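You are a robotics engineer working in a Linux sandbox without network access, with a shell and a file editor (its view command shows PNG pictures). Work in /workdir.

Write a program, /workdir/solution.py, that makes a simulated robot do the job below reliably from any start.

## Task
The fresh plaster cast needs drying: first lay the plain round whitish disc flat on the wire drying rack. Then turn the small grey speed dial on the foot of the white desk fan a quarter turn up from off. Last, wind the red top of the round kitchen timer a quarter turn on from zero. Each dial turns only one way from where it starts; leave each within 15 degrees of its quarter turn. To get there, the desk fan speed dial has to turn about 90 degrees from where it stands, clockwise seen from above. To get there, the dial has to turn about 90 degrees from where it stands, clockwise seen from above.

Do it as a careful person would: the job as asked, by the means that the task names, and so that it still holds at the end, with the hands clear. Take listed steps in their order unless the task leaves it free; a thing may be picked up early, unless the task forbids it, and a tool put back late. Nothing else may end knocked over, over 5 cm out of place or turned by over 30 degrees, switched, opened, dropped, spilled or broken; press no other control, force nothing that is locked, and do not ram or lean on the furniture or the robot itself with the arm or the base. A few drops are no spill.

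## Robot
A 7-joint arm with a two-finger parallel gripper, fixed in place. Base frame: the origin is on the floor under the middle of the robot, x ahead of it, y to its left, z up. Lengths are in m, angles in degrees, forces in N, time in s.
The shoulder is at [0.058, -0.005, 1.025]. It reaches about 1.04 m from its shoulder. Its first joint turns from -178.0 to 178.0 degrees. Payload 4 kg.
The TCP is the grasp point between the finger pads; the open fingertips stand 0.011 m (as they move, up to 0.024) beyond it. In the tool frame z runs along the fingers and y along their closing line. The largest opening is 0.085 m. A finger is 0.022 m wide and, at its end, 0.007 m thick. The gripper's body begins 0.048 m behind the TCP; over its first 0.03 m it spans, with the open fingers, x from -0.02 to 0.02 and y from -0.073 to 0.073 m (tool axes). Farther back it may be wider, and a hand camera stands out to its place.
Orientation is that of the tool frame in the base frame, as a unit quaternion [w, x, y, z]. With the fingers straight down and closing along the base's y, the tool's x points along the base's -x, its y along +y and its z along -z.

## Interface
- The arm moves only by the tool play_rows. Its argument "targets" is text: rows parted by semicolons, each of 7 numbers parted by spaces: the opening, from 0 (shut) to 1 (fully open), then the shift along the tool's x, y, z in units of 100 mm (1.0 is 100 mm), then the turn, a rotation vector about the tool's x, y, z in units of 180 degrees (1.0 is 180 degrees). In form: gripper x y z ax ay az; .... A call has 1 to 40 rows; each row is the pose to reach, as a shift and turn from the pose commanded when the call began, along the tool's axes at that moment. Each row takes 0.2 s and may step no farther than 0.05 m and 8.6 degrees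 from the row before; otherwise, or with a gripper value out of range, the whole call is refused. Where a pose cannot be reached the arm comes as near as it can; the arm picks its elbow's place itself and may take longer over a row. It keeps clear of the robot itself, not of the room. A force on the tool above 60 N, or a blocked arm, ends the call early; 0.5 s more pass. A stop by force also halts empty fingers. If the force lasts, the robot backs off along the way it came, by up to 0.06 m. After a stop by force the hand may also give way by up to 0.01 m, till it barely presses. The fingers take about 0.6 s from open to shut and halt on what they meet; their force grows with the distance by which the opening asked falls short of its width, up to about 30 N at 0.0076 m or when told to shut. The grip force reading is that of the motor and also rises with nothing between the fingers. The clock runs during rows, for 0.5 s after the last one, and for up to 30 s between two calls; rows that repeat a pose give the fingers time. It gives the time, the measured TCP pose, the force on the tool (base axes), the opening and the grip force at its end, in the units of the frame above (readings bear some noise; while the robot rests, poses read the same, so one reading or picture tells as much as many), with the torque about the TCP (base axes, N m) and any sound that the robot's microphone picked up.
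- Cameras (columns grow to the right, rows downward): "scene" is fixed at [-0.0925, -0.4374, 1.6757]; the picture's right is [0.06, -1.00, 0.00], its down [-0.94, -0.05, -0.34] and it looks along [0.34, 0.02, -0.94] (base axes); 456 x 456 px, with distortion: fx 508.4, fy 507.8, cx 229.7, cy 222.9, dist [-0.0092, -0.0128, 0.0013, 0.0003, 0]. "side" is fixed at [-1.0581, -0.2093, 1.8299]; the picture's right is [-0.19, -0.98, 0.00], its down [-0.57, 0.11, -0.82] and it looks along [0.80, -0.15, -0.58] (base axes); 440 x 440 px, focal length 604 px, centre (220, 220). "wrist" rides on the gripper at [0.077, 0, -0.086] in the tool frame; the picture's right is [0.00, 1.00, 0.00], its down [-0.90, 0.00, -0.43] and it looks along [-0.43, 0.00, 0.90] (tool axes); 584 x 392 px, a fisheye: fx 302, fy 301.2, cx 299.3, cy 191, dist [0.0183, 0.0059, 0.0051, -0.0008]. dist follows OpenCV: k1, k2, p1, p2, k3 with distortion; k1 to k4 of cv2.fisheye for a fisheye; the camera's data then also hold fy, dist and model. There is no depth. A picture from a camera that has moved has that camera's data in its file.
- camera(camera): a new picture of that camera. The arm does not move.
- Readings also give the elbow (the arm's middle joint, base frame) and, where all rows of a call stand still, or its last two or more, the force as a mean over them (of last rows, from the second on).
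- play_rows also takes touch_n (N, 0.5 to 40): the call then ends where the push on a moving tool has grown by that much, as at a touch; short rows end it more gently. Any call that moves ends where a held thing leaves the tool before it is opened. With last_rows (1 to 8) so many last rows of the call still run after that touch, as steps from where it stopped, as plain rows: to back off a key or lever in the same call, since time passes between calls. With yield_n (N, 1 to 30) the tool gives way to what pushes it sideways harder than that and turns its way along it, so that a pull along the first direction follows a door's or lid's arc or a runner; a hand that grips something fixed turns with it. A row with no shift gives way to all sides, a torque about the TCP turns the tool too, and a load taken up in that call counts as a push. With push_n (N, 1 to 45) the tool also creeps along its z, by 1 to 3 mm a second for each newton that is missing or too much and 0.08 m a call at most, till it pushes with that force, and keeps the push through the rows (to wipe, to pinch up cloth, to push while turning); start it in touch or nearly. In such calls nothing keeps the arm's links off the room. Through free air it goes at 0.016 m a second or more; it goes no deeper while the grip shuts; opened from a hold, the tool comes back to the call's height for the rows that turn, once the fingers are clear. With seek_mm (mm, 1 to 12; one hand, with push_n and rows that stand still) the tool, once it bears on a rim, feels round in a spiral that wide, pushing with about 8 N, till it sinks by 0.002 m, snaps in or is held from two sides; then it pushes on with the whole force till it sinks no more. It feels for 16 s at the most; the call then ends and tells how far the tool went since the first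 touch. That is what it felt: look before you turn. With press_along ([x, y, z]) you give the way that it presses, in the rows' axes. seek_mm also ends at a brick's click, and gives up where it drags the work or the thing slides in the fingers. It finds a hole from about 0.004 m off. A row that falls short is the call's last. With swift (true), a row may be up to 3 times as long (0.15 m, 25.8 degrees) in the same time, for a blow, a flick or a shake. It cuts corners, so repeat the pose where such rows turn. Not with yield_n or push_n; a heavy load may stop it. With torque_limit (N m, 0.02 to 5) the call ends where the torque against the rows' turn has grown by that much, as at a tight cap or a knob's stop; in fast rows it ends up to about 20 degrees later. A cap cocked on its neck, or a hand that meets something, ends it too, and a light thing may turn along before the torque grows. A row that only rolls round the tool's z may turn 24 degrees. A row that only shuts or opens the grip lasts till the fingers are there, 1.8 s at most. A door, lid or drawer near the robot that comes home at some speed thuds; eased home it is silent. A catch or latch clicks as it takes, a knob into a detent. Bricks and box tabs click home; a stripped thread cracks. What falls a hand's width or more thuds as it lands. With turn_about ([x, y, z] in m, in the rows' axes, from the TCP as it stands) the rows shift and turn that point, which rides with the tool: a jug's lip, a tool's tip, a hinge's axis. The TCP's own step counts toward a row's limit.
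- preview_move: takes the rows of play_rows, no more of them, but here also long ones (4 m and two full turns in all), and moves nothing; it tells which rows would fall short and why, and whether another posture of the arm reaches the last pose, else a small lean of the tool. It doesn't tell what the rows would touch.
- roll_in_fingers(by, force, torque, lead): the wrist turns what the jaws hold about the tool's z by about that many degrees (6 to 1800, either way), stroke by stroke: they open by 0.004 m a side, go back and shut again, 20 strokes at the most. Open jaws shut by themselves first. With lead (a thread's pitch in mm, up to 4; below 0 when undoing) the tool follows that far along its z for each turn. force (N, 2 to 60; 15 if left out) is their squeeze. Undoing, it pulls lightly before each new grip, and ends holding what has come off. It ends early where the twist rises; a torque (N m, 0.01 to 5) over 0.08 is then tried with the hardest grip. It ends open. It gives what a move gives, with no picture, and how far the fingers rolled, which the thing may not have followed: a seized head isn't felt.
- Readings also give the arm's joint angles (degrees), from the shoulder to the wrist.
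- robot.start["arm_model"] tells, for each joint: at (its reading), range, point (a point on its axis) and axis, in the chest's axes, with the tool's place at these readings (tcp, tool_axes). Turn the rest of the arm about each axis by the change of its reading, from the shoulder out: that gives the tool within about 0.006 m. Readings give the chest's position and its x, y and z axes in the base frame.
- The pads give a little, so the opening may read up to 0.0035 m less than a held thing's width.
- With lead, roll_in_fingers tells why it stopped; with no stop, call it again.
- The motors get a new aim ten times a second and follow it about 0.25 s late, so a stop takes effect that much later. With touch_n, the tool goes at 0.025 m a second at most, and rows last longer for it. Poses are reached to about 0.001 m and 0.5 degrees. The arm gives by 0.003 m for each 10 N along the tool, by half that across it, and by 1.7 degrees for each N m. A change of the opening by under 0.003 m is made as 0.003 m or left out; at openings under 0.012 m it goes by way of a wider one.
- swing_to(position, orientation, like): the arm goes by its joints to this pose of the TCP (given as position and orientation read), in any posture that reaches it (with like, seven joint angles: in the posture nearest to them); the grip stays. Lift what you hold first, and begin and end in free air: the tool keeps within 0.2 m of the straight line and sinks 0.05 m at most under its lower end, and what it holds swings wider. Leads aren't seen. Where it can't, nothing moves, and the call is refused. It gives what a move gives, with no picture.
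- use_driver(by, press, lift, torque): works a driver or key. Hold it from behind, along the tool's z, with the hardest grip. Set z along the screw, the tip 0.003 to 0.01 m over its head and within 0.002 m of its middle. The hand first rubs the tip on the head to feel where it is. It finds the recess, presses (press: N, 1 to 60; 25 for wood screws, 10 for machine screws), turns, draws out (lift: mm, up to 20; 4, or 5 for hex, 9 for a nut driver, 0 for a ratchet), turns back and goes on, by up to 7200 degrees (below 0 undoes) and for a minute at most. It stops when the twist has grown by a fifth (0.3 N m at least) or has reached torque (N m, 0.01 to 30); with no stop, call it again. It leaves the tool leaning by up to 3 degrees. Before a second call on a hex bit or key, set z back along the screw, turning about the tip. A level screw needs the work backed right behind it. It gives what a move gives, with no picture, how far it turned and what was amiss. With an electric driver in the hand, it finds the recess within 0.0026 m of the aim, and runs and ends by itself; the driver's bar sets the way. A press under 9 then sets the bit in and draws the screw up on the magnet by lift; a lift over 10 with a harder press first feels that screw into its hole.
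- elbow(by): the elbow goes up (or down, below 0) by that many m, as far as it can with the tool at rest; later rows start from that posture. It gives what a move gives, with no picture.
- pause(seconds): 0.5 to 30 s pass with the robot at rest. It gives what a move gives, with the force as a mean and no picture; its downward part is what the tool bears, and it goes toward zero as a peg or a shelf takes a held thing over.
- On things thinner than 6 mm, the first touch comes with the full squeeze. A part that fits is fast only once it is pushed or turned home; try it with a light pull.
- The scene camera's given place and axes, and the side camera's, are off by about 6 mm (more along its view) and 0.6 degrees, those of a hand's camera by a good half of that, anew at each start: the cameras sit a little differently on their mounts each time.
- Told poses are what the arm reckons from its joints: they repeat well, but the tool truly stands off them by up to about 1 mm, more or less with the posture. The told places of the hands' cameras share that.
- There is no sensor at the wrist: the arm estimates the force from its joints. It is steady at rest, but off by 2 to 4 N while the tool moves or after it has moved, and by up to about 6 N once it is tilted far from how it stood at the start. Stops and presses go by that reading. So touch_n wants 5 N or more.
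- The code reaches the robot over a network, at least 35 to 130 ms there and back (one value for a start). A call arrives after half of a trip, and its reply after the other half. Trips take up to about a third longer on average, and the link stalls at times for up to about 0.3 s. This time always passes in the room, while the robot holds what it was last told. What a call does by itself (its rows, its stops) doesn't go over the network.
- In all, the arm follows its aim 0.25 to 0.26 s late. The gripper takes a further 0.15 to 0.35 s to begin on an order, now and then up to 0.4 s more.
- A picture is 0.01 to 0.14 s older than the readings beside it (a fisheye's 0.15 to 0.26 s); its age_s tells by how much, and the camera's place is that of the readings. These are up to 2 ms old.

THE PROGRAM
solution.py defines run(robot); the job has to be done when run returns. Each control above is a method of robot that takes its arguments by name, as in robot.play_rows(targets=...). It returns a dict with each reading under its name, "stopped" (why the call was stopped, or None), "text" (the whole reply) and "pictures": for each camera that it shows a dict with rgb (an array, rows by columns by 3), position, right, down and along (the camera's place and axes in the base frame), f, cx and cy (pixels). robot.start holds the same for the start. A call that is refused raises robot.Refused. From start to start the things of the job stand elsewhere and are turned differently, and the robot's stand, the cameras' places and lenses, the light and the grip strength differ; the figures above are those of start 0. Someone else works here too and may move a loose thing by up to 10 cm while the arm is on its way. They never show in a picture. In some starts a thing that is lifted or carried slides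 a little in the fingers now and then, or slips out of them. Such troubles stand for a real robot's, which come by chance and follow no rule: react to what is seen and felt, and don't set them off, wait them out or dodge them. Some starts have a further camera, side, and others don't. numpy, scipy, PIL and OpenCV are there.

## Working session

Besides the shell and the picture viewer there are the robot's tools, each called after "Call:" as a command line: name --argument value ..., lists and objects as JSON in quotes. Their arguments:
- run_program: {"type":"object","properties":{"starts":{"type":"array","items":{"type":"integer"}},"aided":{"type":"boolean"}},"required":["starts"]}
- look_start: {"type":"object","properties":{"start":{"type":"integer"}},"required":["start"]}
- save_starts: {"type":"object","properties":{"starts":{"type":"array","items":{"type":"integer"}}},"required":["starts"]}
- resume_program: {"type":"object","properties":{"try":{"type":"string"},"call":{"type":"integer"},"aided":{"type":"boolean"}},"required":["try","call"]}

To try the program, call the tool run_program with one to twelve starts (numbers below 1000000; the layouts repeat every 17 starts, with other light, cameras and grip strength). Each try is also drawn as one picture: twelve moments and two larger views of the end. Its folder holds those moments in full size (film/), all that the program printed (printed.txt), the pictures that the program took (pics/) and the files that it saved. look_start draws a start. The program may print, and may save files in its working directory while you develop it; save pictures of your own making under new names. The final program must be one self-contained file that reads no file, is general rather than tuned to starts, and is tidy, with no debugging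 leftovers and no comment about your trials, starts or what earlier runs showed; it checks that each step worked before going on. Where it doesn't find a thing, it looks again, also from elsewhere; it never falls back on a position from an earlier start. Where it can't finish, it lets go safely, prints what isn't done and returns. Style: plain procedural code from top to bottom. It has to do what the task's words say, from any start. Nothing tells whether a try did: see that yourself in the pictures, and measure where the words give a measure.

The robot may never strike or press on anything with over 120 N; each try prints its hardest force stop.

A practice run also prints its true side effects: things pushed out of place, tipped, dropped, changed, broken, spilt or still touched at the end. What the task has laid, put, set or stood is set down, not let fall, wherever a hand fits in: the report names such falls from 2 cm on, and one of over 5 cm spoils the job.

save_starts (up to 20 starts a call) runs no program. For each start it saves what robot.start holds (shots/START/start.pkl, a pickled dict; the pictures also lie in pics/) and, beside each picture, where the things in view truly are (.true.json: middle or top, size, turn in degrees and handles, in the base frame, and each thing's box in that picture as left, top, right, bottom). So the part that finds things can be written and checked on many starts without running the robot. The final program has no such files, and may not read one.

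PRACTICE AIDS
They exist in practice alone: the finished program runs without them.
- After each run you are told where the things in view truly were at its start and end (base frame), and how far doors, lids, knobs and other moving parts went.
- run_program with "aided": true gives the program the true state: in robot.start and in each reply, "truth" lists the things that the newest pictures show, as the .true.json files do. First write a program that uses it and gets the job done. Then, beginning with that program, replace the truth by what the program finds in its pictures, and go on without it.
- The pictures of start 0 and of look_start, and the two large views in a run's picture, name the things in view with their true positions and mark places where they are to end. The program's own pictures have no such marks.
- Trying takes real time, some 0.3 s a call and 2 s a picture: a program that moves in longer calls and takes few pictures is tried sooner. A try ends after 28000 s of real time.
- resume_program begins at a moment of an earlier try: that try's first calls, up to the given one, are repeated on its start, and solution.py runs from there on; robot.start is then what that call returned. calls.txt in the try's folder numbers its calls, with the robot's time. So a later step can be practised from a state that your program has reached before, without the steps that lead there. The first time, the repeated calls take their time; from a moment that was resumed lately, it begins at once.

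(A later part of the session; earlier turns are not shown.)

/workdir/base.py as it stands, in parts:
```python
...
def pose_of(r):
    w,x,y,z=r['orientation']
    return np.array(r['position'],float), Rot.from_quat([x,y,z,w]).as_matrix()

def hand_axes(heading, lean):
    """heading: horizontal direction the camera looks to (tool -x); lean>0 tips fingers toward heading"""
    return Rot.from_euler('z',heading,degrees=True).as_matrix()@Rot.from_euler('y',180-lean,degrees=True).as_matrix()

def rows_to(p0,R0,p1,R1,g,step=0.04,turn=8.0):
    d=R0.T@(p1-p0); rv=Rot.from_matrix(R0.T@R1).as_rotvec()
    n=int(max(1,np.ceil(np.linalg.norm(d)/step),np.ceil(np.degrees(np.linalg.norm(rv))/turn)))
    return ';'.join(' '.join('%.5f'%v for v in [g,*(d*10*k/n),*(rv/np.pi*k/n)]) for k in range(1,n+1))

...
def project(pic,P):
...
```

View /workdir/view/a.png

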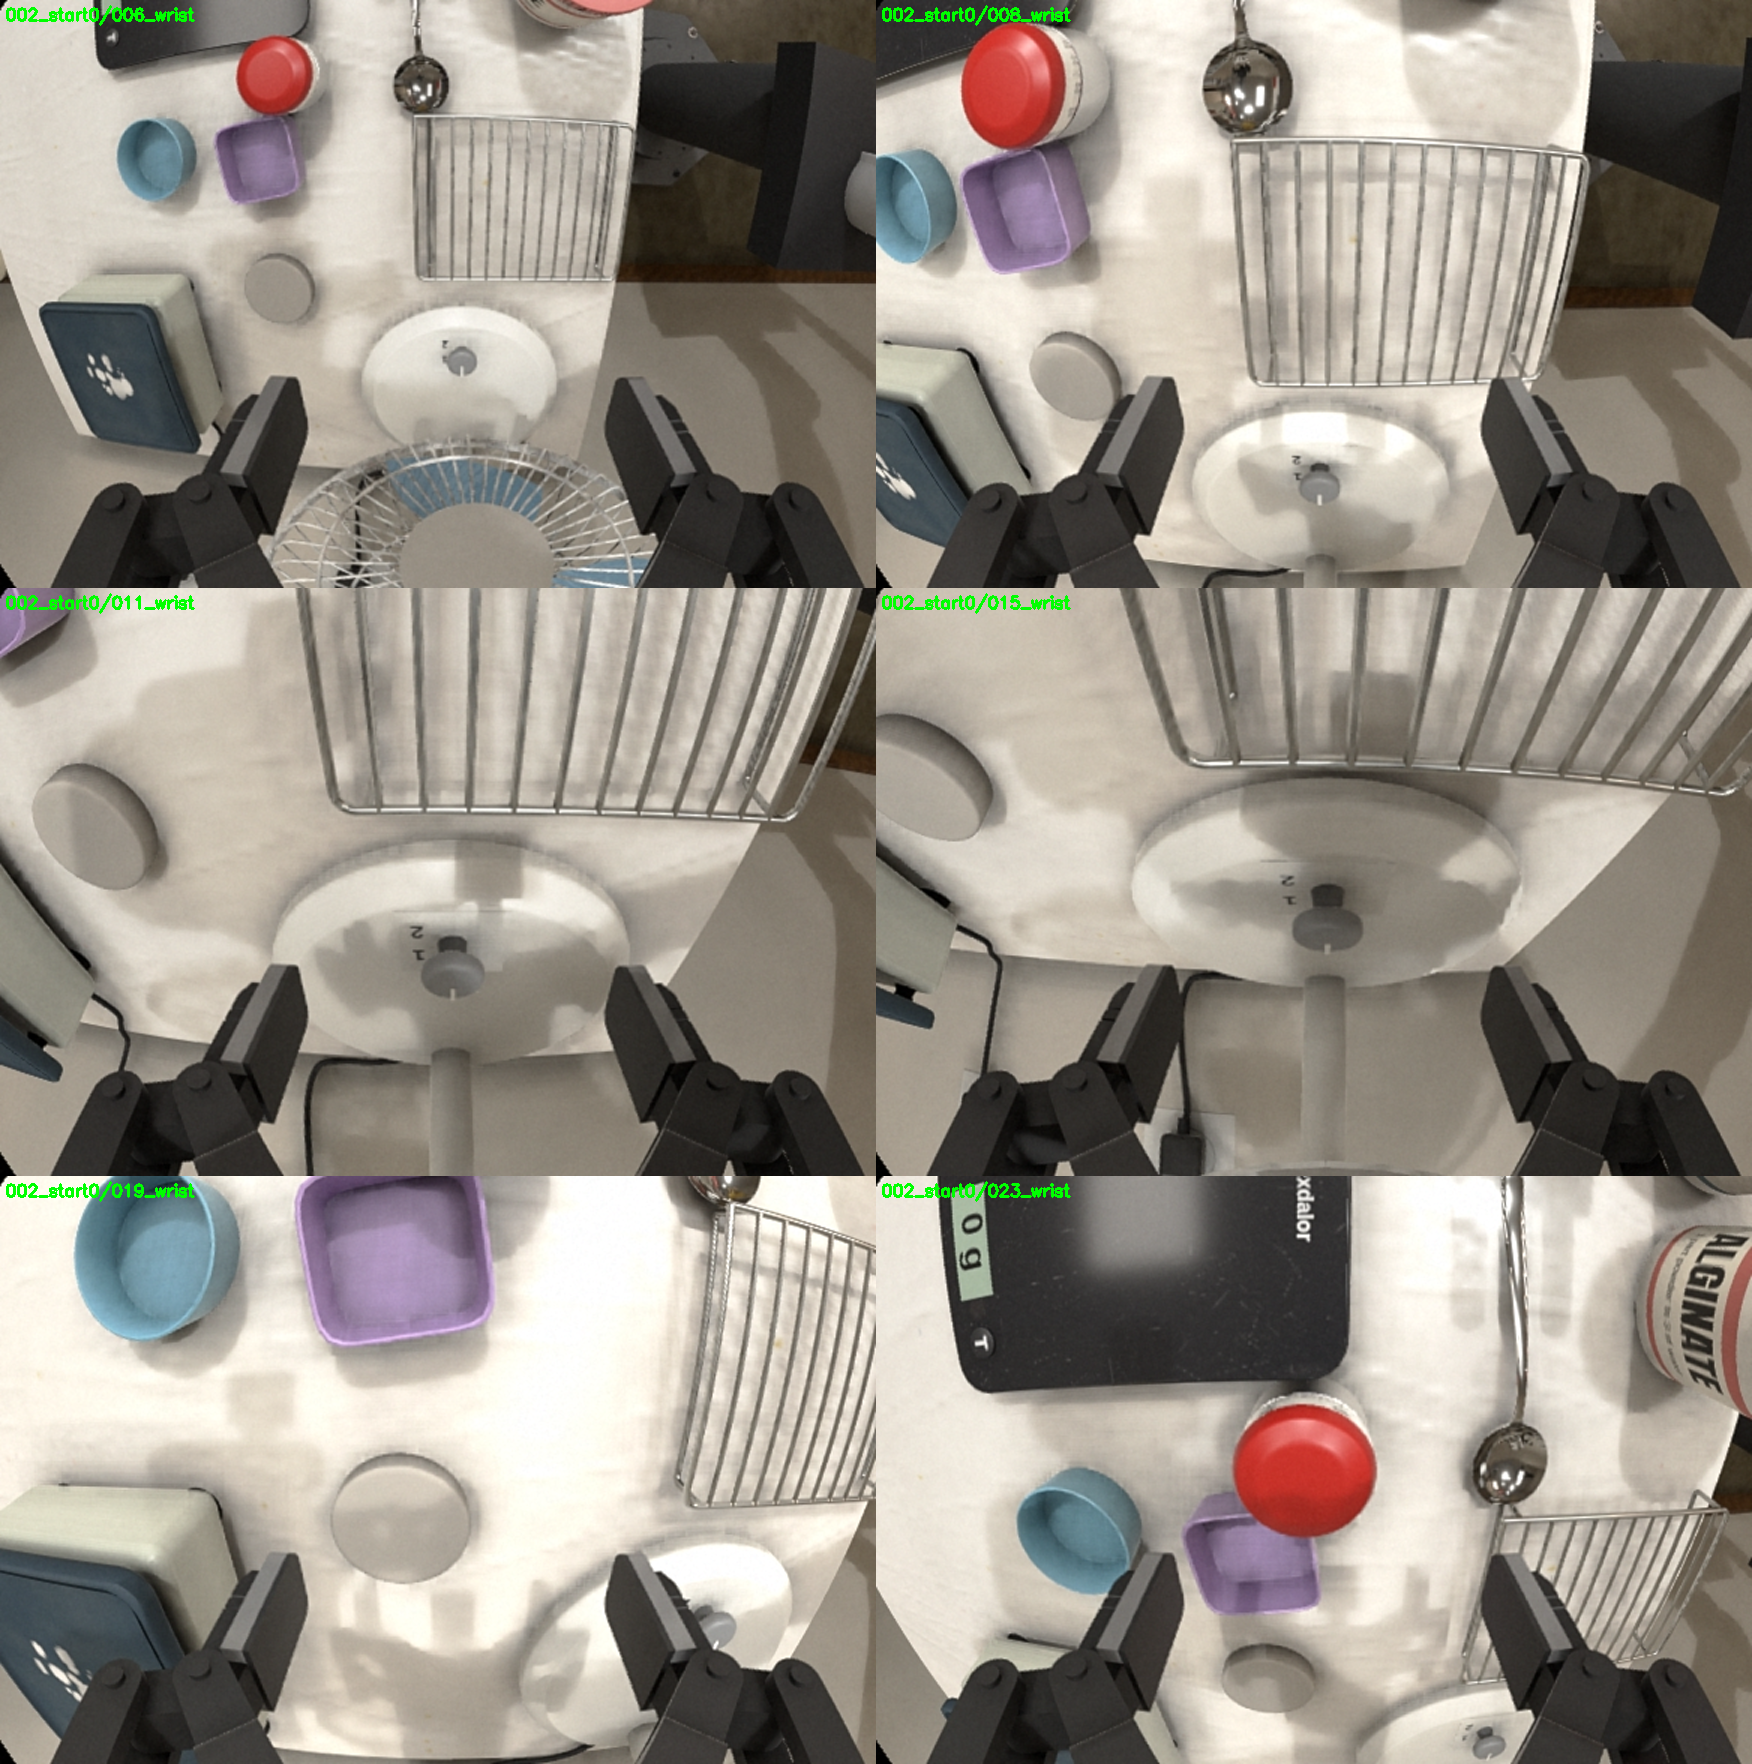

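View /workdir/view/b.png

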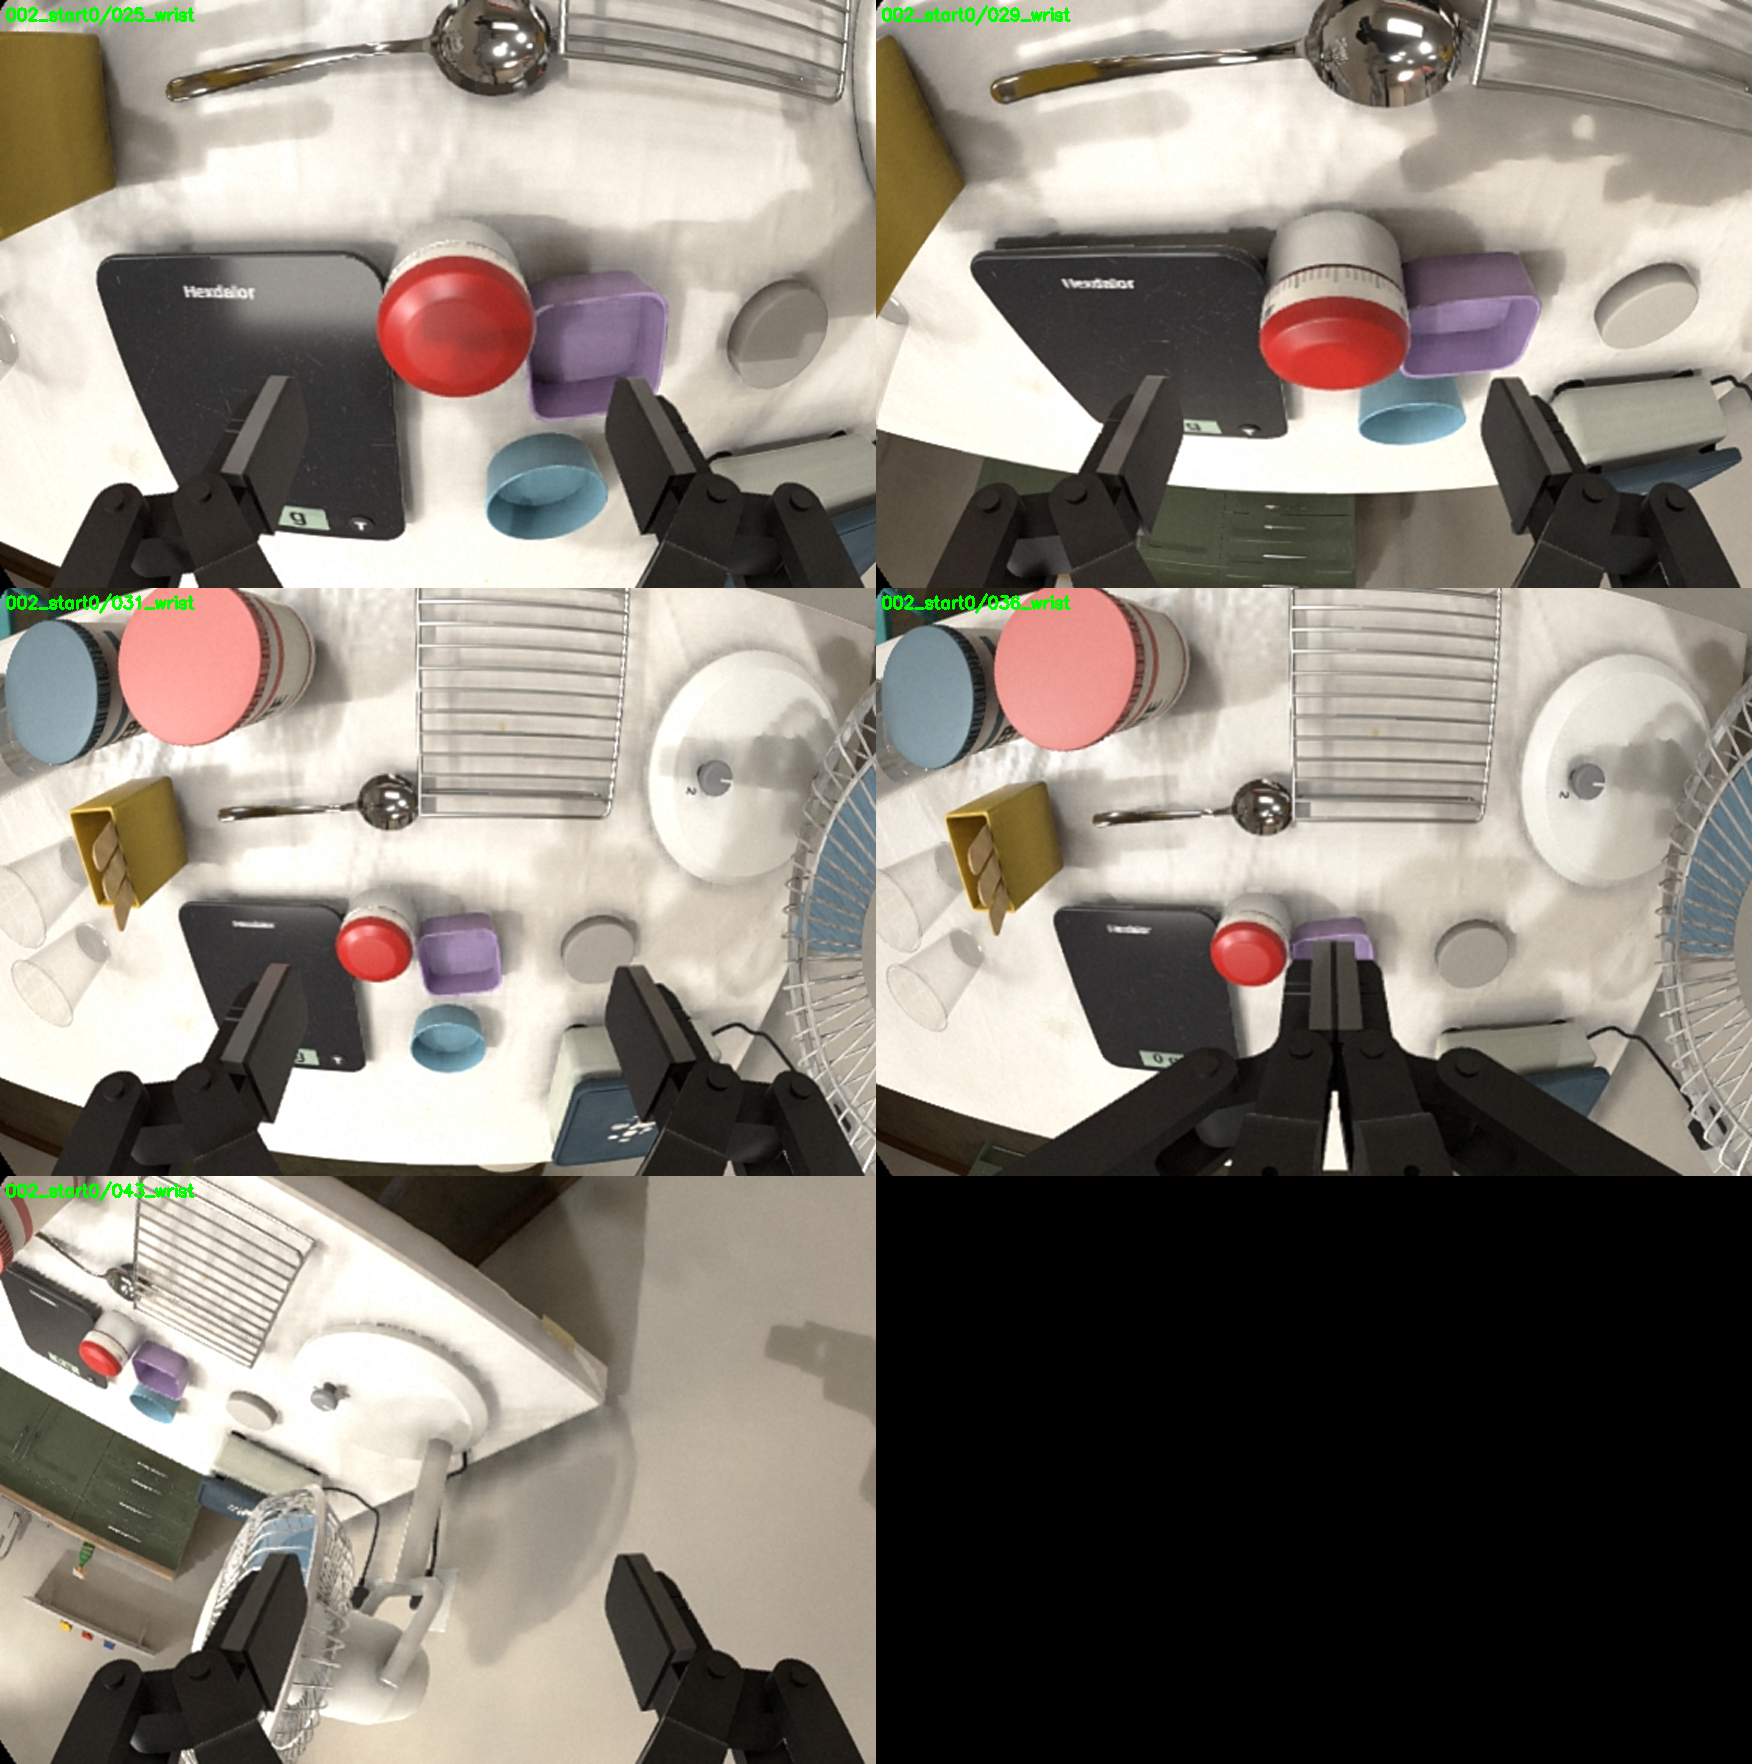

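```bash
cd /workdir; python3 - <<'E'
import pickle,cv2,numpy as np
from base import *
log=pickle.load(open('runs/002_start0/log.pkl','rb'))
print(log[0][2]['truth'])
ims=[]
for n,c,r in log:
    if c=='side' and n in('high90','dial35','timer90'):
        p=r['pictures'][c]
        ims.append(cv2.resize(cv2.cvtColor(p['rgb'],cv2.COLOR_RGB2BGR)[20:340,150:370],None,fx=2.8,fy=2.8,interpolation=cv2.INTER_CUBIC))
cv2.imwrite('view/c.png',np.hstack(ims))
E
```

```text
[{'name': 'fresh round cast', 'centre': [0.185, -0.663, 0.748], 'size': [0.07, 0.07, 0.016], 'yaw': -173.0, 'tilt': 0, 'foot_top_z': [0.74, 0.756]}, {'name': 'drying rack', 'top': [0.095, -0.435, 0.771], 'size': [0.124, 0.16], 'yaw': 0.0}, {'name': 'desk fan speed dial', 'centre': [0.243, -0.485, 0.781], 'handles': [[0.243, -0.485, 0.784]], 'moves': 'turns', 'axis': [0.0, 0.0, -1.0], 'pivot': [0.243, -0.485, 0.767], 'now': 0.0, 'shut_open': [0.0, 120.0]}, {'name': 'dial', 'centre': [-0.014, -0.63, 0.788], 'moves': 'turns', 'axis': [0.0, 0.0, -1.0], 'pivot': [-0.014, -0.63, 0.779], 'now': 0.0, 'shut_open': [0.0, 355.0]}, {'name': 'desk fan vanes', 'centre': [0.258, -0.485, 1.006], 'moves': 'turns', 'axis': [1.0, 0.0, 0.0], 'pivot': [0.285, -0.485, 1.006], 'now': -0.0, 'shut_open': [0.0, 360.0]}, {'name': 'desk fan head', 'centre': [0.33, -0.485, 1.006], 'handles': [[0.257, -0.485, 1.136]], 'moves': 'turns', 'axis': [0.0, -1.0, 0.0], 'pivot': [0.355, -0.485, 1.006], 'now': 0.0, 'shut_open': [0.0, 25.0]}, {'name': 'alginate jar lid', 'centre': [-0.1, -0.405, 0.842], 'size': [0.096, 0.096, 0.013], 'yaw': 0.0, 'tilt': 0, 'foot_top_z': [0.835, 0.848]}, {'name': 'drying rack', 'centre': [0.095, -0.434, 0.756], 'size': [0.147, 0.185, 0.032], 'yaw': 0.0, 'tilt': 0, 'foot_top_z': [0.74, 0.772]}, {'name': 'powder spoon', 'centre':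 [-0.065, -0.525, 0.749], 'size': [0.177, 0.045, 0.018], 'yaw': 4.0, 'tilt': 0, 'foot_top_z': [0.74, 0.758], 'handles': [[-0.09, -0.527, 0.749]]}, {'name': 'kitchen timer', 'centre': [-0.014, -0.63, 0.757], 'size': [0.062, 0.062, 0.034], 'yaw': 0.0, 'tilt': 0, 'foot_top_z': [0.74, 0.774]}, {'name': 'alginate jar', 'centre': [-0.1, -0.405, 0.792], 'size': [0.094, 0.094, 0.105], 'yaw': 0.0, 'tilt': 0, 'foot_top_z': [0.74, 0.845]}, {'name': 'square mould', 'centre': [0.055, -0.66, 0.755], 'size': [0.07, 0.07, 0.03], 'yaw': 8.0, 'tilt': 0, 'foot_top_z': [0.74, 0.77]}, {'name': 'desk fan', 'centre': [0.305, -0.485, 0.876], 'size': [0.21, 0.21, 0.272], 'yaw': 0.0, 'tilt': 0, 'foot_top_z': [0.74, 1.012]}, {'name': 'plaster jar lid', 'centre': [-0.215, -0.405, 0.842], 'size': [0.096, 0.096, 0.013], 'yaw': 0.0, 'tilt': 0, 'foot_top_z': [0.835, 0.848]}, {'name': 'mixing stick', 'centre': [-0.206, -0.512, 0.811], 'size': [0.002, 0.018, 0.15], 'yaw': 0.0, 'tilt': 27, 'foot_top_z': [0.744, 0.878]}, {'name': 'mixing stick', 'centre': [-0.206, -0.535, 0.811], 'size': [0.002, 0.018, 0.15], 'yaw': 0.0, 'tilt': 27, 'foot_top_z': [0.744, 0.878]}]
```

View /workdir/view/c.png

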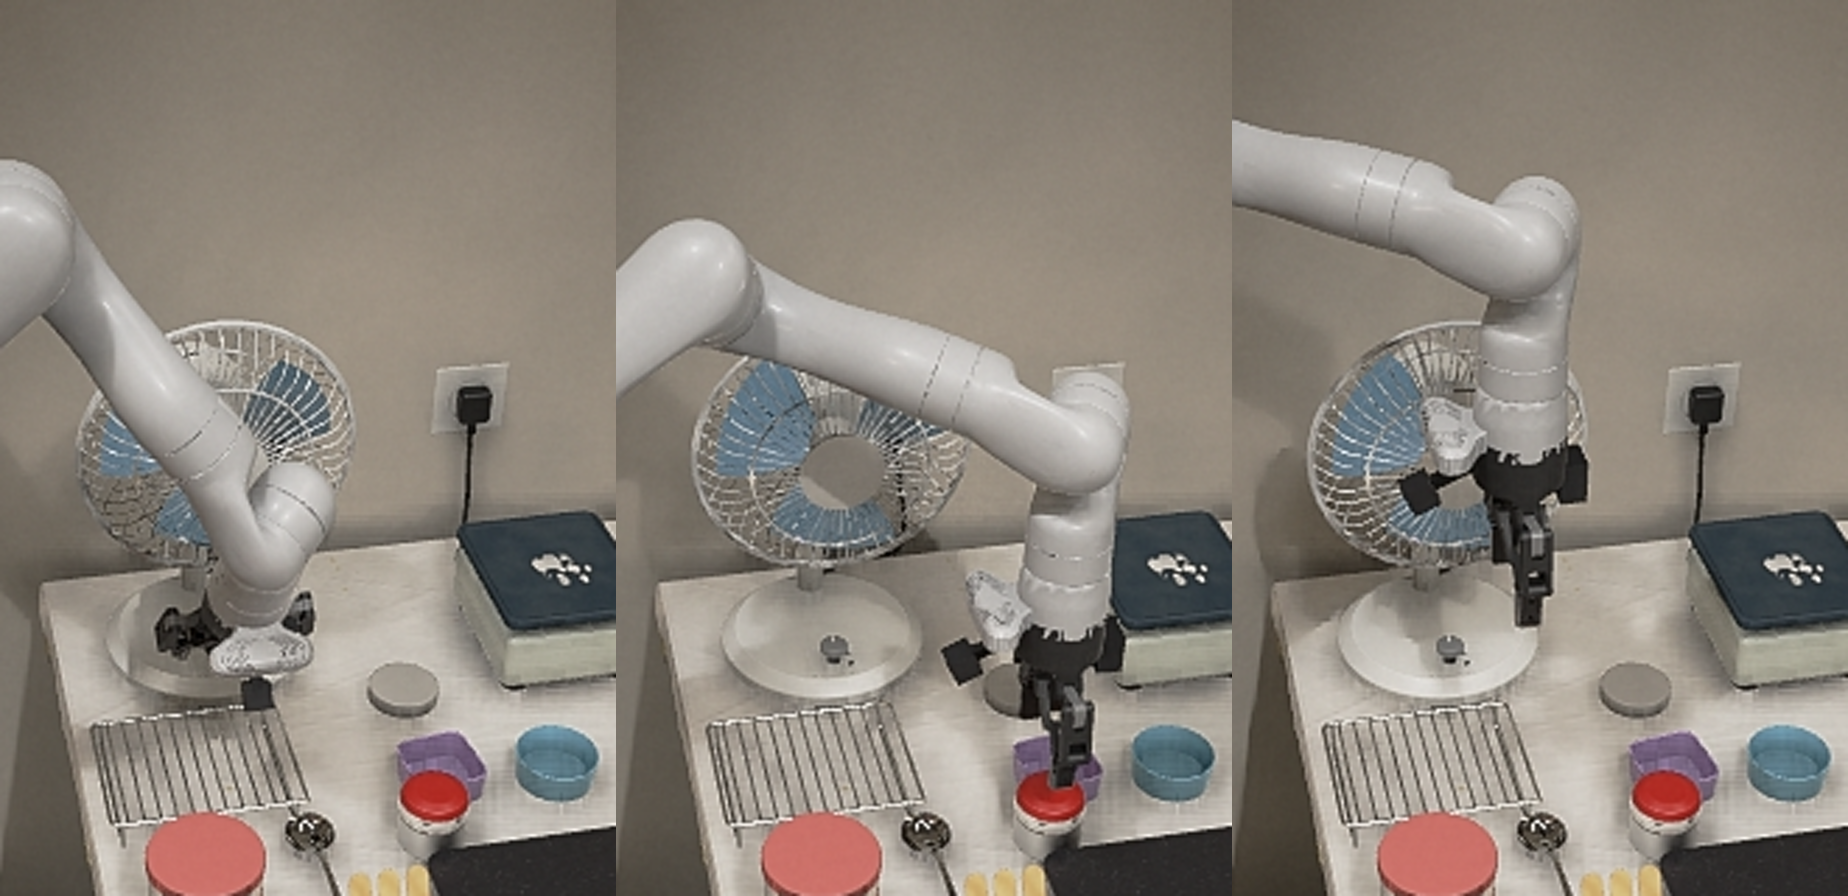

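```bash
cd /workdir; cat base.py - > solution.py <<'E'

def run(robot):
    st={'r':robot.start}
    log=[]
    def go(p,R,g=1.0,**k):
        p0,R0=pose_of(st['r'])
        st['r']=r=robot.play_rows(targets=rows_to(p0,R0,np.array(p,float),R,g),**k)
        print('go',np.round(p,3),r['position'],r['joint angles'],r['stopped'],r['ft_force'])
        return r
    def snap(name,cams=('wrist',)):
        for c in cams:
            r=robot.camera(camera=c)
            log.append((name,c,r,st['r']))
    p,R=pose_of(robot.start)
    r=go([p[0],p[1],1.22],R)
    go([0.08,-0.45,1.22],R)
    Ry=hand_axes(-90,90)
    go([0.05,-0.60,1.25],Ry); snap('yz',('scene','side'))
    go([0.05,-0.60,1.25],Ry,0.3);go([0.05,-0.60,1.25],Ry,0.3); snap('yz3',('scene','side'))
    Rx=Ry@Rot.from_euler('z',90,degrees=True).as_matrix()
    print(robot.preview_move(targets=rows_to(*pose_of(st['r']),np.array([0.05,-0.6,1.25]),Rx,1))['text'])
    go([0.05,-0.60,1.25],Rx); snap('xz',('scene','side'))
    go([0.05,-0.60,1.25],Ry)
    go([0.08,-0.45,1.22],R)
    go([0.22,-0.15,1.22],R)
    go([0.22,-0.15,1.06],hand_axes(-90,0))
    go([0.22,-0.25,1.06],hand_axes(-90,45)); snap('fanside',('wrist',))
    go([0.22,-0.25,0.95],hand_axes(-90,45)); snap('fanside2',('wrist',))
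    go([0.24,-0.3,0.85],hand_axes(-90,40)); snap('fanside3',('wrist',))
    go([0.22,-0.15,1.06],hand_axes(-90,0))
    go([0.22,-0.15,1.22],R)
    go([0.18,-0.485,1.22],R); snap('fantop',('wrist',))
    go([0.30,-0.485,1.22],R); snap('fantop2',('wrist',))
    pickle.dump(log,open('log.pkl','wb'))
E
```

```text
(no output)
```

Call:
run_program --starts '[0]' --aided true

```text
start 0: the program ran to its end; ended at 46 s after 29 calls; force stops 0; side effects: none; picture: runs/003_start0/film.png
truly, at the start (base frame, m): fresh round cast middle [0.185, -0.663, 0.748], turned -173.0 degrees; drying rack top [0.095, -0.435, 0.771], turned 0.0 degrees; desk fan speed dial middle [0.243, -0.485, 0.781], turned to 0.0 degrees (shut 0.0, open 120.0); dial middle [-0.014, -0.63, 0.788], turned to 0.0 degrees (shut 0.0, open 355.0); desk fan head middle [0.33, -0.485, 1.006], turned to 0.0 degrees (shut 0.0, open 25.0); desk fan vanes middle [0.258, -0.485, 1.006], turned to -0.0 degrees (shut 0.0, open 360.0); desk fan middle [0.305, -0.485, 0.876], turned 0.0 degrees; desk fan plug middle [0.476, -0.6, 0.9], turned -90.0 degrees; desk fan cord middle [0.448, -0.572, 0.777]; drying rack middle [0.095, -0.434, 0.756], turned 0.0 degrees
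truly, at the end (base frame, m): fresh round cast middle [0.185, -0.663, 0.748], turned -173.0 degrees; drying rack top [0.095, -0.435, 0.771], turned 0.0 degrees; desk fan speed dial middle [0.243, -0.485, 0.781], turned to 0.0 degrees (shut 0.0, open 120.0); dial middle [-0.014, -0.63, 0.788], turned to 0.0 degrees (shut 0.0, open 355.0); desk fan vanes middle [0.258, -0.485, 1.006], turned to -0.0 degrees (shut 0.0, open 360.0); desk fan head middle [0.33, -0.485, 1.006], turned to 0.0 degrees (shut 0.0, open 25.0); desk fan plug middle [0.476, -0.6, 0.9], turned -90.0 degrees
truly, parts that move: desk fan speed dial turns from 0 (shut) to 120 (open) degrees: 0 at the start, 0 to 0 on the way, 0 at the end; dial turns from 0 (shut) to 355 (open) degrees: 0 at the start, 0 to 0 on the way, 0 at the end; desk fan head turns from 0 (shut) to 25 (open) degrees: 0 at the start, 0 to 0 on the way, 0 at the end; desk fan vanes turns from 0 (shut) to 360 (open) degrees: -0 at the start, -0 to -0 on the way, -0 at the end
go [ 0.383 -0.255  1.22 ] [0.3834, -0.2545, 1.2206] [-25.9, 15.5, 19.7, 56.5, -5.5, 108.6, -136.8] None [0.1, 1.3, -0.3]
go [ 0.08 -0.45  1.22] [0.0805, -0.4495, 1.22] [-70.5, 22.9, 33.9, 47.7, -13.6, 112.4, -82.9] None [1.2, 0.9, -0.2]
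go [ 0.05 -0.6   1.25] [0.0489, -0.6007, 1.2496] [-52.2, 6.4, 44.3, 123.2, -170.0, 38.5, -12.2] None [1.9, 0.2, -2.9]
go [ 0.05 -0.6   1.25] [0.0497, -0.5998, 1.2495] [-52.0, 6.3, 44.3, 123.3, -170.4, 38.5, -11.8] None [1.6, 0.8, -3.0]
go [ 0.05 -0.6   1.25] [0.0496, -0.5997, 1.2507] [-51.9, 6.1, 44.3, 123.1, -170.4, 38.2, -11.7] None [2.4, 0.5, -2.0]
every row is in reach
go [ 0.05 -0.6   1.25] [0.0506, -0.6, 1.2503] [-61.3, 5.8, 33.5, 123.0, -172.7, 38.4, -99.0] None [2.3, 0.8, -3.6]
go [ 0.05 -0.6   1.25] [0.0507, -0.6002, 1.2488] [-49.9, 6.6, 46.8, 123.4, -169.5, 38.8, -12.9] None [0.9, 0.1, -3.3]
go [ 0.08 -0.45  1.22] [0.0794, -0.4501, 1.2213] [-71.4, 23.1, 33.2, 47.0, -13.7, 112.9, -83.0] None [-1.1, 1.8, 0.4]
go [ 0.22 -0.15  1.22] [0.2207, -0.1506, 1.2192] [-35.7, -11.5, 5.4, 84.5, 1.1, 106.6, -138.8] None [-1.7, -1.4, 2.1]
go [ 0.22 -0.15  1.06] [0.2187, -0.149, 1.0599] [-139.1, -34.6, -49.8, 113.2, -25.4, 90.7, -175.5] None [-1.9, -0.1, 0.3]
go [ 0.22 -0.25  1.06] [0.2202, -0.2504, 1.0609] [-138.1, -62.2, -34.9, 133.4, -49.8, 60.7, -153.9] None [1.0, 0.0, -2.3]
go [ 0.22 -0.25  0.95] [0.2206, -0.2496, 0.9743] [-123.6, -45.6, -60.5, 145.0, -43.9, 23.5, -175.0] None [0.0, -0.3, -1.9]
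go [ 0.24 -0.3   0.85] [0.2227, -0.2513, 0.97] [-124.6, -45.1, -62.5, 145.2, -45.0, 22.2, -174.9] None [-0.2, -0.5, -1.6]
go [ 0.22 -0.15  1.06] [0.2207, -0.1509, 1.0606] [-139.7, -34.7, -50.0, 113.0, -26.0, 90.8, -175.2] None [-1.4, 0.9, -0.1]
go [ 0.22 -0.15  1.22] [0.2192, -0.1512, 1.2205] [-109.2, -16.4, -40.1, 83.0, -11.4, 109.3, -113.6] None [-1.4, 2.0, -0.1]
go [ 0.18  -0.485  1.22 ] [0.1808, -0.4845, 1.2184] [-77.8, 31.8, -5.0, 30.8, 2.9, 117.5, -105.2] None [-0.6, 0.8, -1.2]
go [ 0.3   -0.485  1.22 ] [0.2003, -0.4839, 1.2169] [-73.6, 32.1, 0.9, 30.4, -0.5, 117.3, -105.7] None [-1.4, 0.6, -1.1]
```

```bash
cd /workdir; cat > rect.py <<'E'
import pickle,cv2,numpy as np
from base import *
def rect(pic,o,a,b,ra,rb,k=2000,grid=0.02):
    u=np.arange(ra[0],ra[1],1/k); v=np.arange(rb[1],rb[0],-1/k)
    P=np.array(o)+u[None,:,None]*np.array(a)+v[:,None,None]*np.array(b)
    uv=project(pic,P).astype(np.float32)
    im=cv2.remap(cv2.cvtColor(pic['rgb'],cv2.COLOR_RGB2BGR),uv[...,0],uv[...,1],cv2.INTER_CUBIC)
    im=(255*(im/255.)**0.7).astype(np.uint8); im0=im.copy()
    for g in np.arange(np.ceil(ra[0]/grid)*grid,ra[1],grid):
        x=int((g-ra[0])*k); cv2.line(im,(x,0),(x,im.shape[0]),(0,200,0),1)
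    for g in np.arange(np.ceil(rb[0]/grid)*grid,rb[1],grid):
        y=int((rb[1]-g)*k); cv2.line(im,(0,y),(im.shape[1],y),(0,200,0),1)
    im=cv2.addWeighted(im,.4,im0,.6,0)
    for g in np.arange(np.ceil(ra[0]/grid)*grid,ra[1],grid):
        cv2.putText(im,'%d'%round(g*1000),(int((g-ra[0])*k)-10,12),0,0.35,(0,0,255),1)
    for g in np.arange(np.ceil(rb[0]/grid)*grid,rb[1],grid):
        cv2.putText(im,'%d'%round(g*1000),(0,int((rb[1]-g)*k)+4),0,0.35,(0,0,255),1)
    return im
if __name__=='__main__':
    log=pickle.load(open('runs/003_start0/log.pkl','rb'))
    ims=[];f=[]
    for n,c,r,s in log:
        p,R=pose_of(s); pic=r['pictures'][c]
        if c=='scene':
            ims.append(rect(pic,p,R[:,0 if n=='xz' else 1],R[:,2],(-.13,.13),(-.38,.04)))
        if n.startswith('fanside'):
            f.append(rect(pic,(0.243,-0.485,0),(1,0,0),(0,0,1),(-.1,.2),(.72,1.16)))
    cv2.imwrite('view/a.png',np.hstack(ims)); cv2.imwrite('view/b.png',np.hstack(f))
E
python3 rect.py
```

```text
(no output)
```

View /workdir/view/a.png

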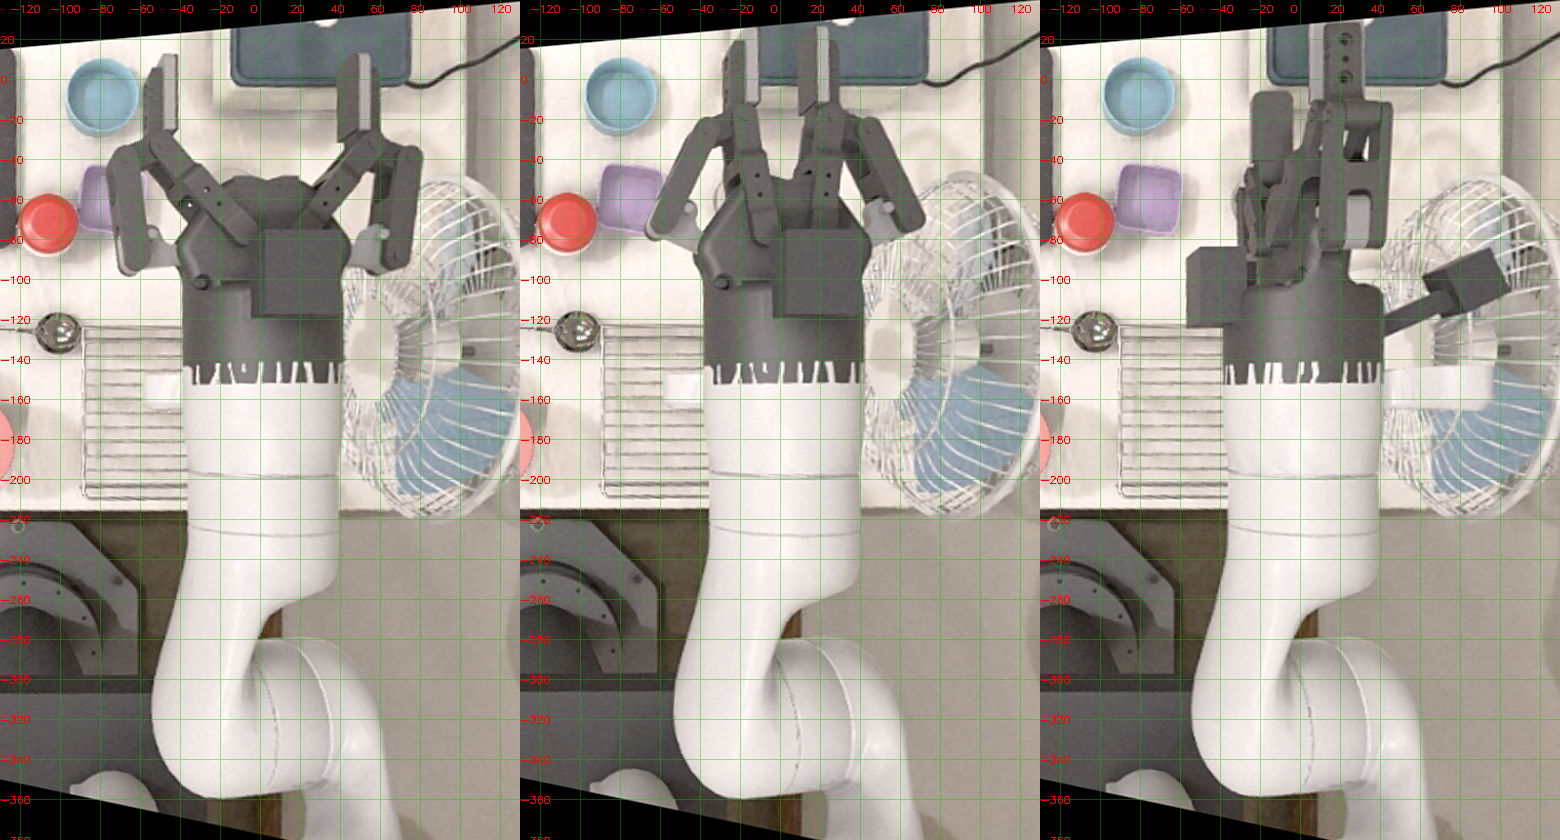

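View /workdir/view/b.png

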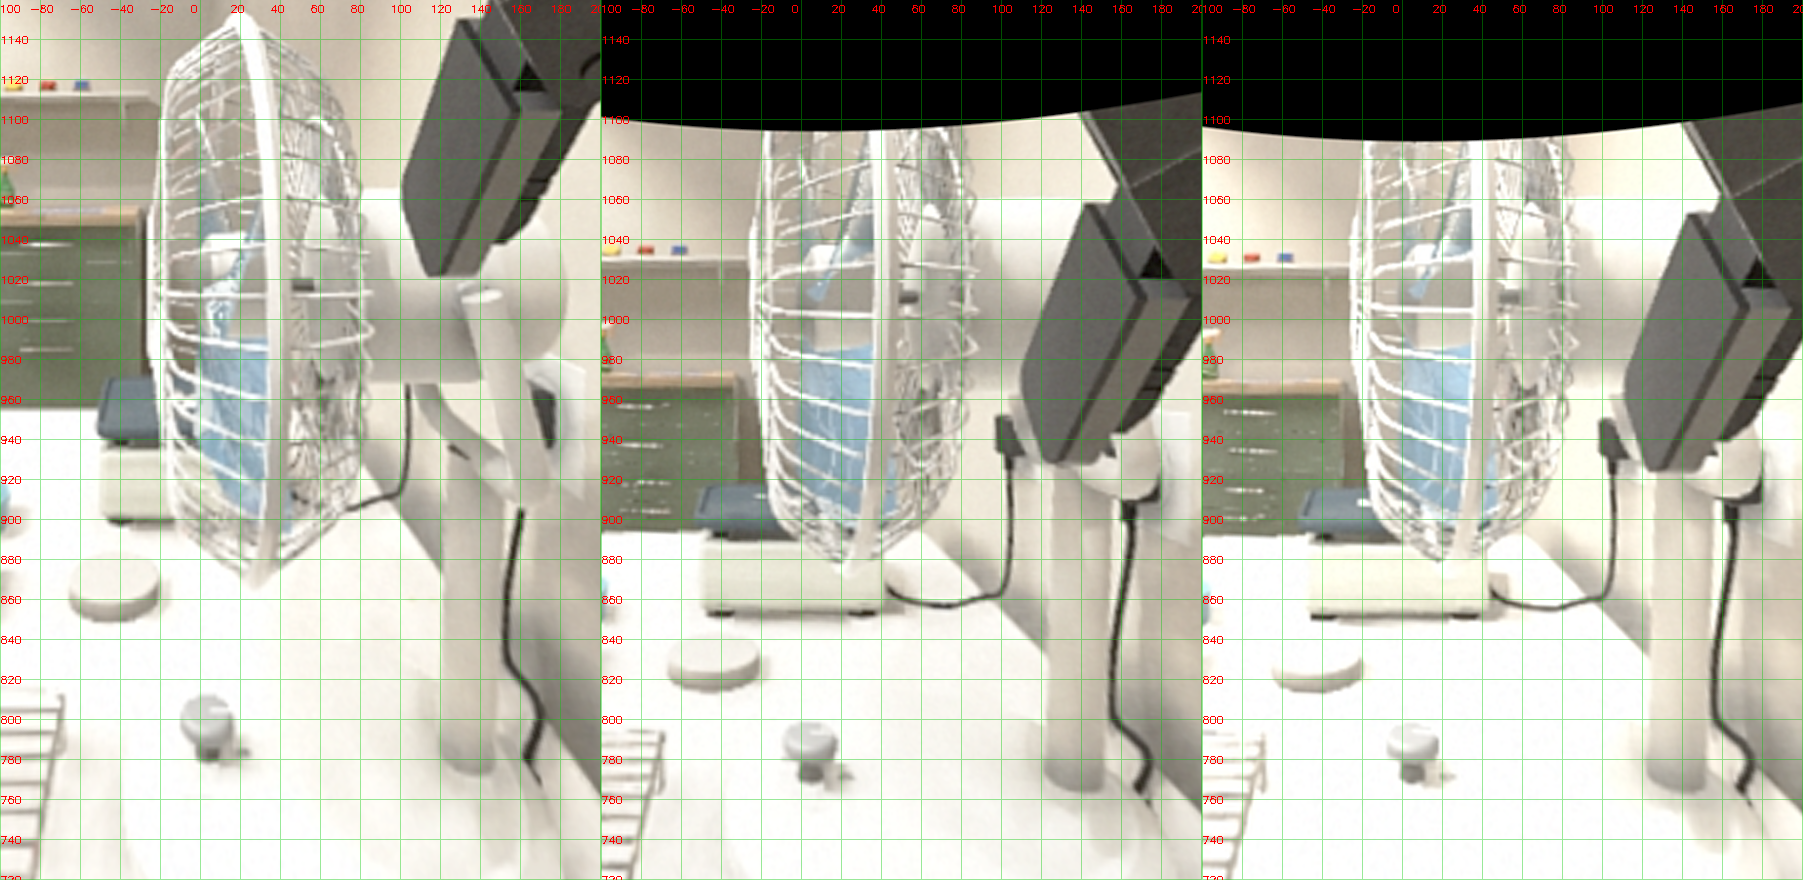

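```bash
cd /workdir; cat > clear.py <<'E'
import numpy as np
from base import *
def box(x,y,z,n=5):
    g=np.stack(np.meshgrid(np.linspace(*x,n),np.linspace(*y,n),np.linspace(*z,n)),-1).reshape(-1,3); return g/1000
cube=box((-15,15),(-15,15),(-15,15))@Rot.from_euler('y',-25.5,degrees=True).as_matrix().T+[.083,0,-.099]
a=np.linspace(0,6.28,24)
body=np.array([[.04*np.cos(t),.04*np.sin(t),z] for t in a for z in np.arange(-.1,-.3,-.01)])
parts={'cube':cube,'box':box((-55,-30),(-19,19),(-124,-86)),'mod':box((40,90),(-45,45),(-165,-143)),'body':body,'kn':box((-18,18),(-72,72),(-90,-60)),'tip':box((-11,11),(-30,30),(-20,22.5))}
prof=np.array([[-30,0],[-30,36],[-25,75],[-21,100],[-12,116],[12,131],[22,131],[60,115],[78,80],[78,0]])/1000
def poly_d(q,poly):
    d=np.full(len(q),9.)
    for p0,p1 in zip(poly[:-1],poly[1:]):
        t=np.clip((q-p0)@(p1-p0)/((p1-p0)@(p1-p0)),0,1); d=np.minimum(d,np.linalg.norm(q-p0-t[:,None]*(p1-p0),axis=1))
    ins=np.array([cv2.pointPolygonTest((poly*1000).astype(np.float32),(float(a*1000),float(b*1000)),False)>0 for a,b in q])
    return np.where(ins,-d,d)
cyl=np.array([[-30,0],[-30,131],[78,131],[78,0]])/1000
for flip in (0,1):
  for lean in ((36,40,44,48,52) if not flip else (55,60,65)):
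    out=[]
    for h in (0,15,25,35,45):
        R=hand_axes(h,lean) if not flip else hand_axes(h+180,-lean)
        o=np.array([0,0,.784])-R@[0,0,.014]
        P=np.vstack(list(parts.values()))@R.T+o
        q=np.c_[P[:,0],np.hypot(P[:,1],P[:,2]-1.006)]
        out.append('%d:%4.0f/%4.0f'%(h,poly_d(q,prof).min()*1000,poly_d(q,cyl).min()*1000))
    print(flip,lean,out,{k:round((v@R.T+o)[:,2].min(),3) for k,v in parts.items()})
E
python3 clear.py; python3 - <<'E'
import pickle,cv2,numpy as np
from base import *
log=pickle.load(open('runs/002_start0/log.pkl','rb'))
ims=[]
for n,c,r in log:
    if c=='wrist':
        p=r['pictures'][c]; im=cv2.cvtColor(p['rgb'],cv2.COLOR_RGB2BGR)
        if n in('rack','timer90t'):
            u,v=project(p,[-.014,-.63,.775]).astype(int); v=max(v,65); ims.append(cv2.resize(im[v-65:v+65,u-65:u+65],(520,520),interpolation=cv2.INTER_CUBIC))
        if n in('dial35',):
            u,v=project(p,[.243,-.485,.78]).astype(int); ims.append(cv2.resize(im[v-45:v+45,u-45:u+45],(520,520),interpolation=cv2.INTER_CUBIC))
cv2.imwrite('view/c.png',np.hstack(ims))
E
```

```text
0 36 ['0:  -2/ -16', '15:  -5/ -20', '25:  -8/ -21', '35: -11/ -25', '45: -15/ -26'] {'cube': np.float64(0.806), 'box': np.float64(0.883), 'mod': np.float64(0.858), 'body': np.float64(0.853), 'kn': np.float64(0.833), 'tip': np.float64(0.771)}
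0 40 ['0:   6/  -8', '15:   2/ -14', '25:  -1/ -18', '35:  -5/ -18', '45:  -9/ -23'] {'cube': np.float64(0.797), 'box': np.float64(0.88), 'mod': np.float64(0.846), 'body': np.float64(0.846), 'kn': np.float64(0.829), 'tip': np.float64(0.77)}
0 44 ['0:  14/  -0', '15:  10/  -6', '25:   6/ -11', '35:   2/ -14', '45:  -2/ -18'] {'cube': np.float64(0.788), 'box': np.float64(0.877), 'mod': np.float64(0.834), 'body': np.float64(0.838), 'kn': np.float64(0.825), 'tip': np.float64(0.77)}
0 48 ['0:  21/   8', '15:  18/   1', '25:  14/  -4', '35:   9/ -10', '45:   5/ -12'] {'cube': np.float64(0.779), 'box': np.float64(0.873), 'mod': np.float64(0.822), 'body': np.float64(0.831), 'kn': np.float64(0.82), 'tip': np.float64(0.77)}
0 52 ['0:  29/  15', '15:  25/   8', '25:  21/   3', '35:  16/  -4', '45:  11/  -6'] {'cube': np.float64(0.77), 'box': np.float64(0.869), 'mod': np.float64(0.81), 'body': np.float64(0.823), 'kn': np.float64(0.815), 'tip': np.float64(0.77)}
1 55 ['0:   3/  -5', '15:  -2/ -10', '25:  -5/ -14', '35:  -9/ -19', '45: -13/ -23'] {'cube': np.float64(0.896), 'box': np.float64(0.796), 'mod': np.float64(0.907), 'body': np.float64(0.817), 'kn': np.float64(0.812), 'tip': np.float64(0.77)}
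1 60 ['0:  14/   6', '15:   9/   0', '25:   5/  -4', '35:   1/ -10', '45:  -4/ -16'] {'cube': np.float64(0.892), 'box': np.float64(0.786), 'mod': np.float64(0.897), 'body': np.float64(0.807), 'kn': np.float64(0.805), 'tip': np.float64(0.77)}
1 65 ['0:  25/  16', '15:  20/  11', '25:  16/   6', '35:  11/  -1', '45:   6/  -8'] {'cube': np.float64(0.886), 'box': np.float64(0.776), 'mod': np.float64(0.887), 'body': np.float64(0.796), 'kn': np.float64(0.799), 'tip': np.float64(0.77)}
```

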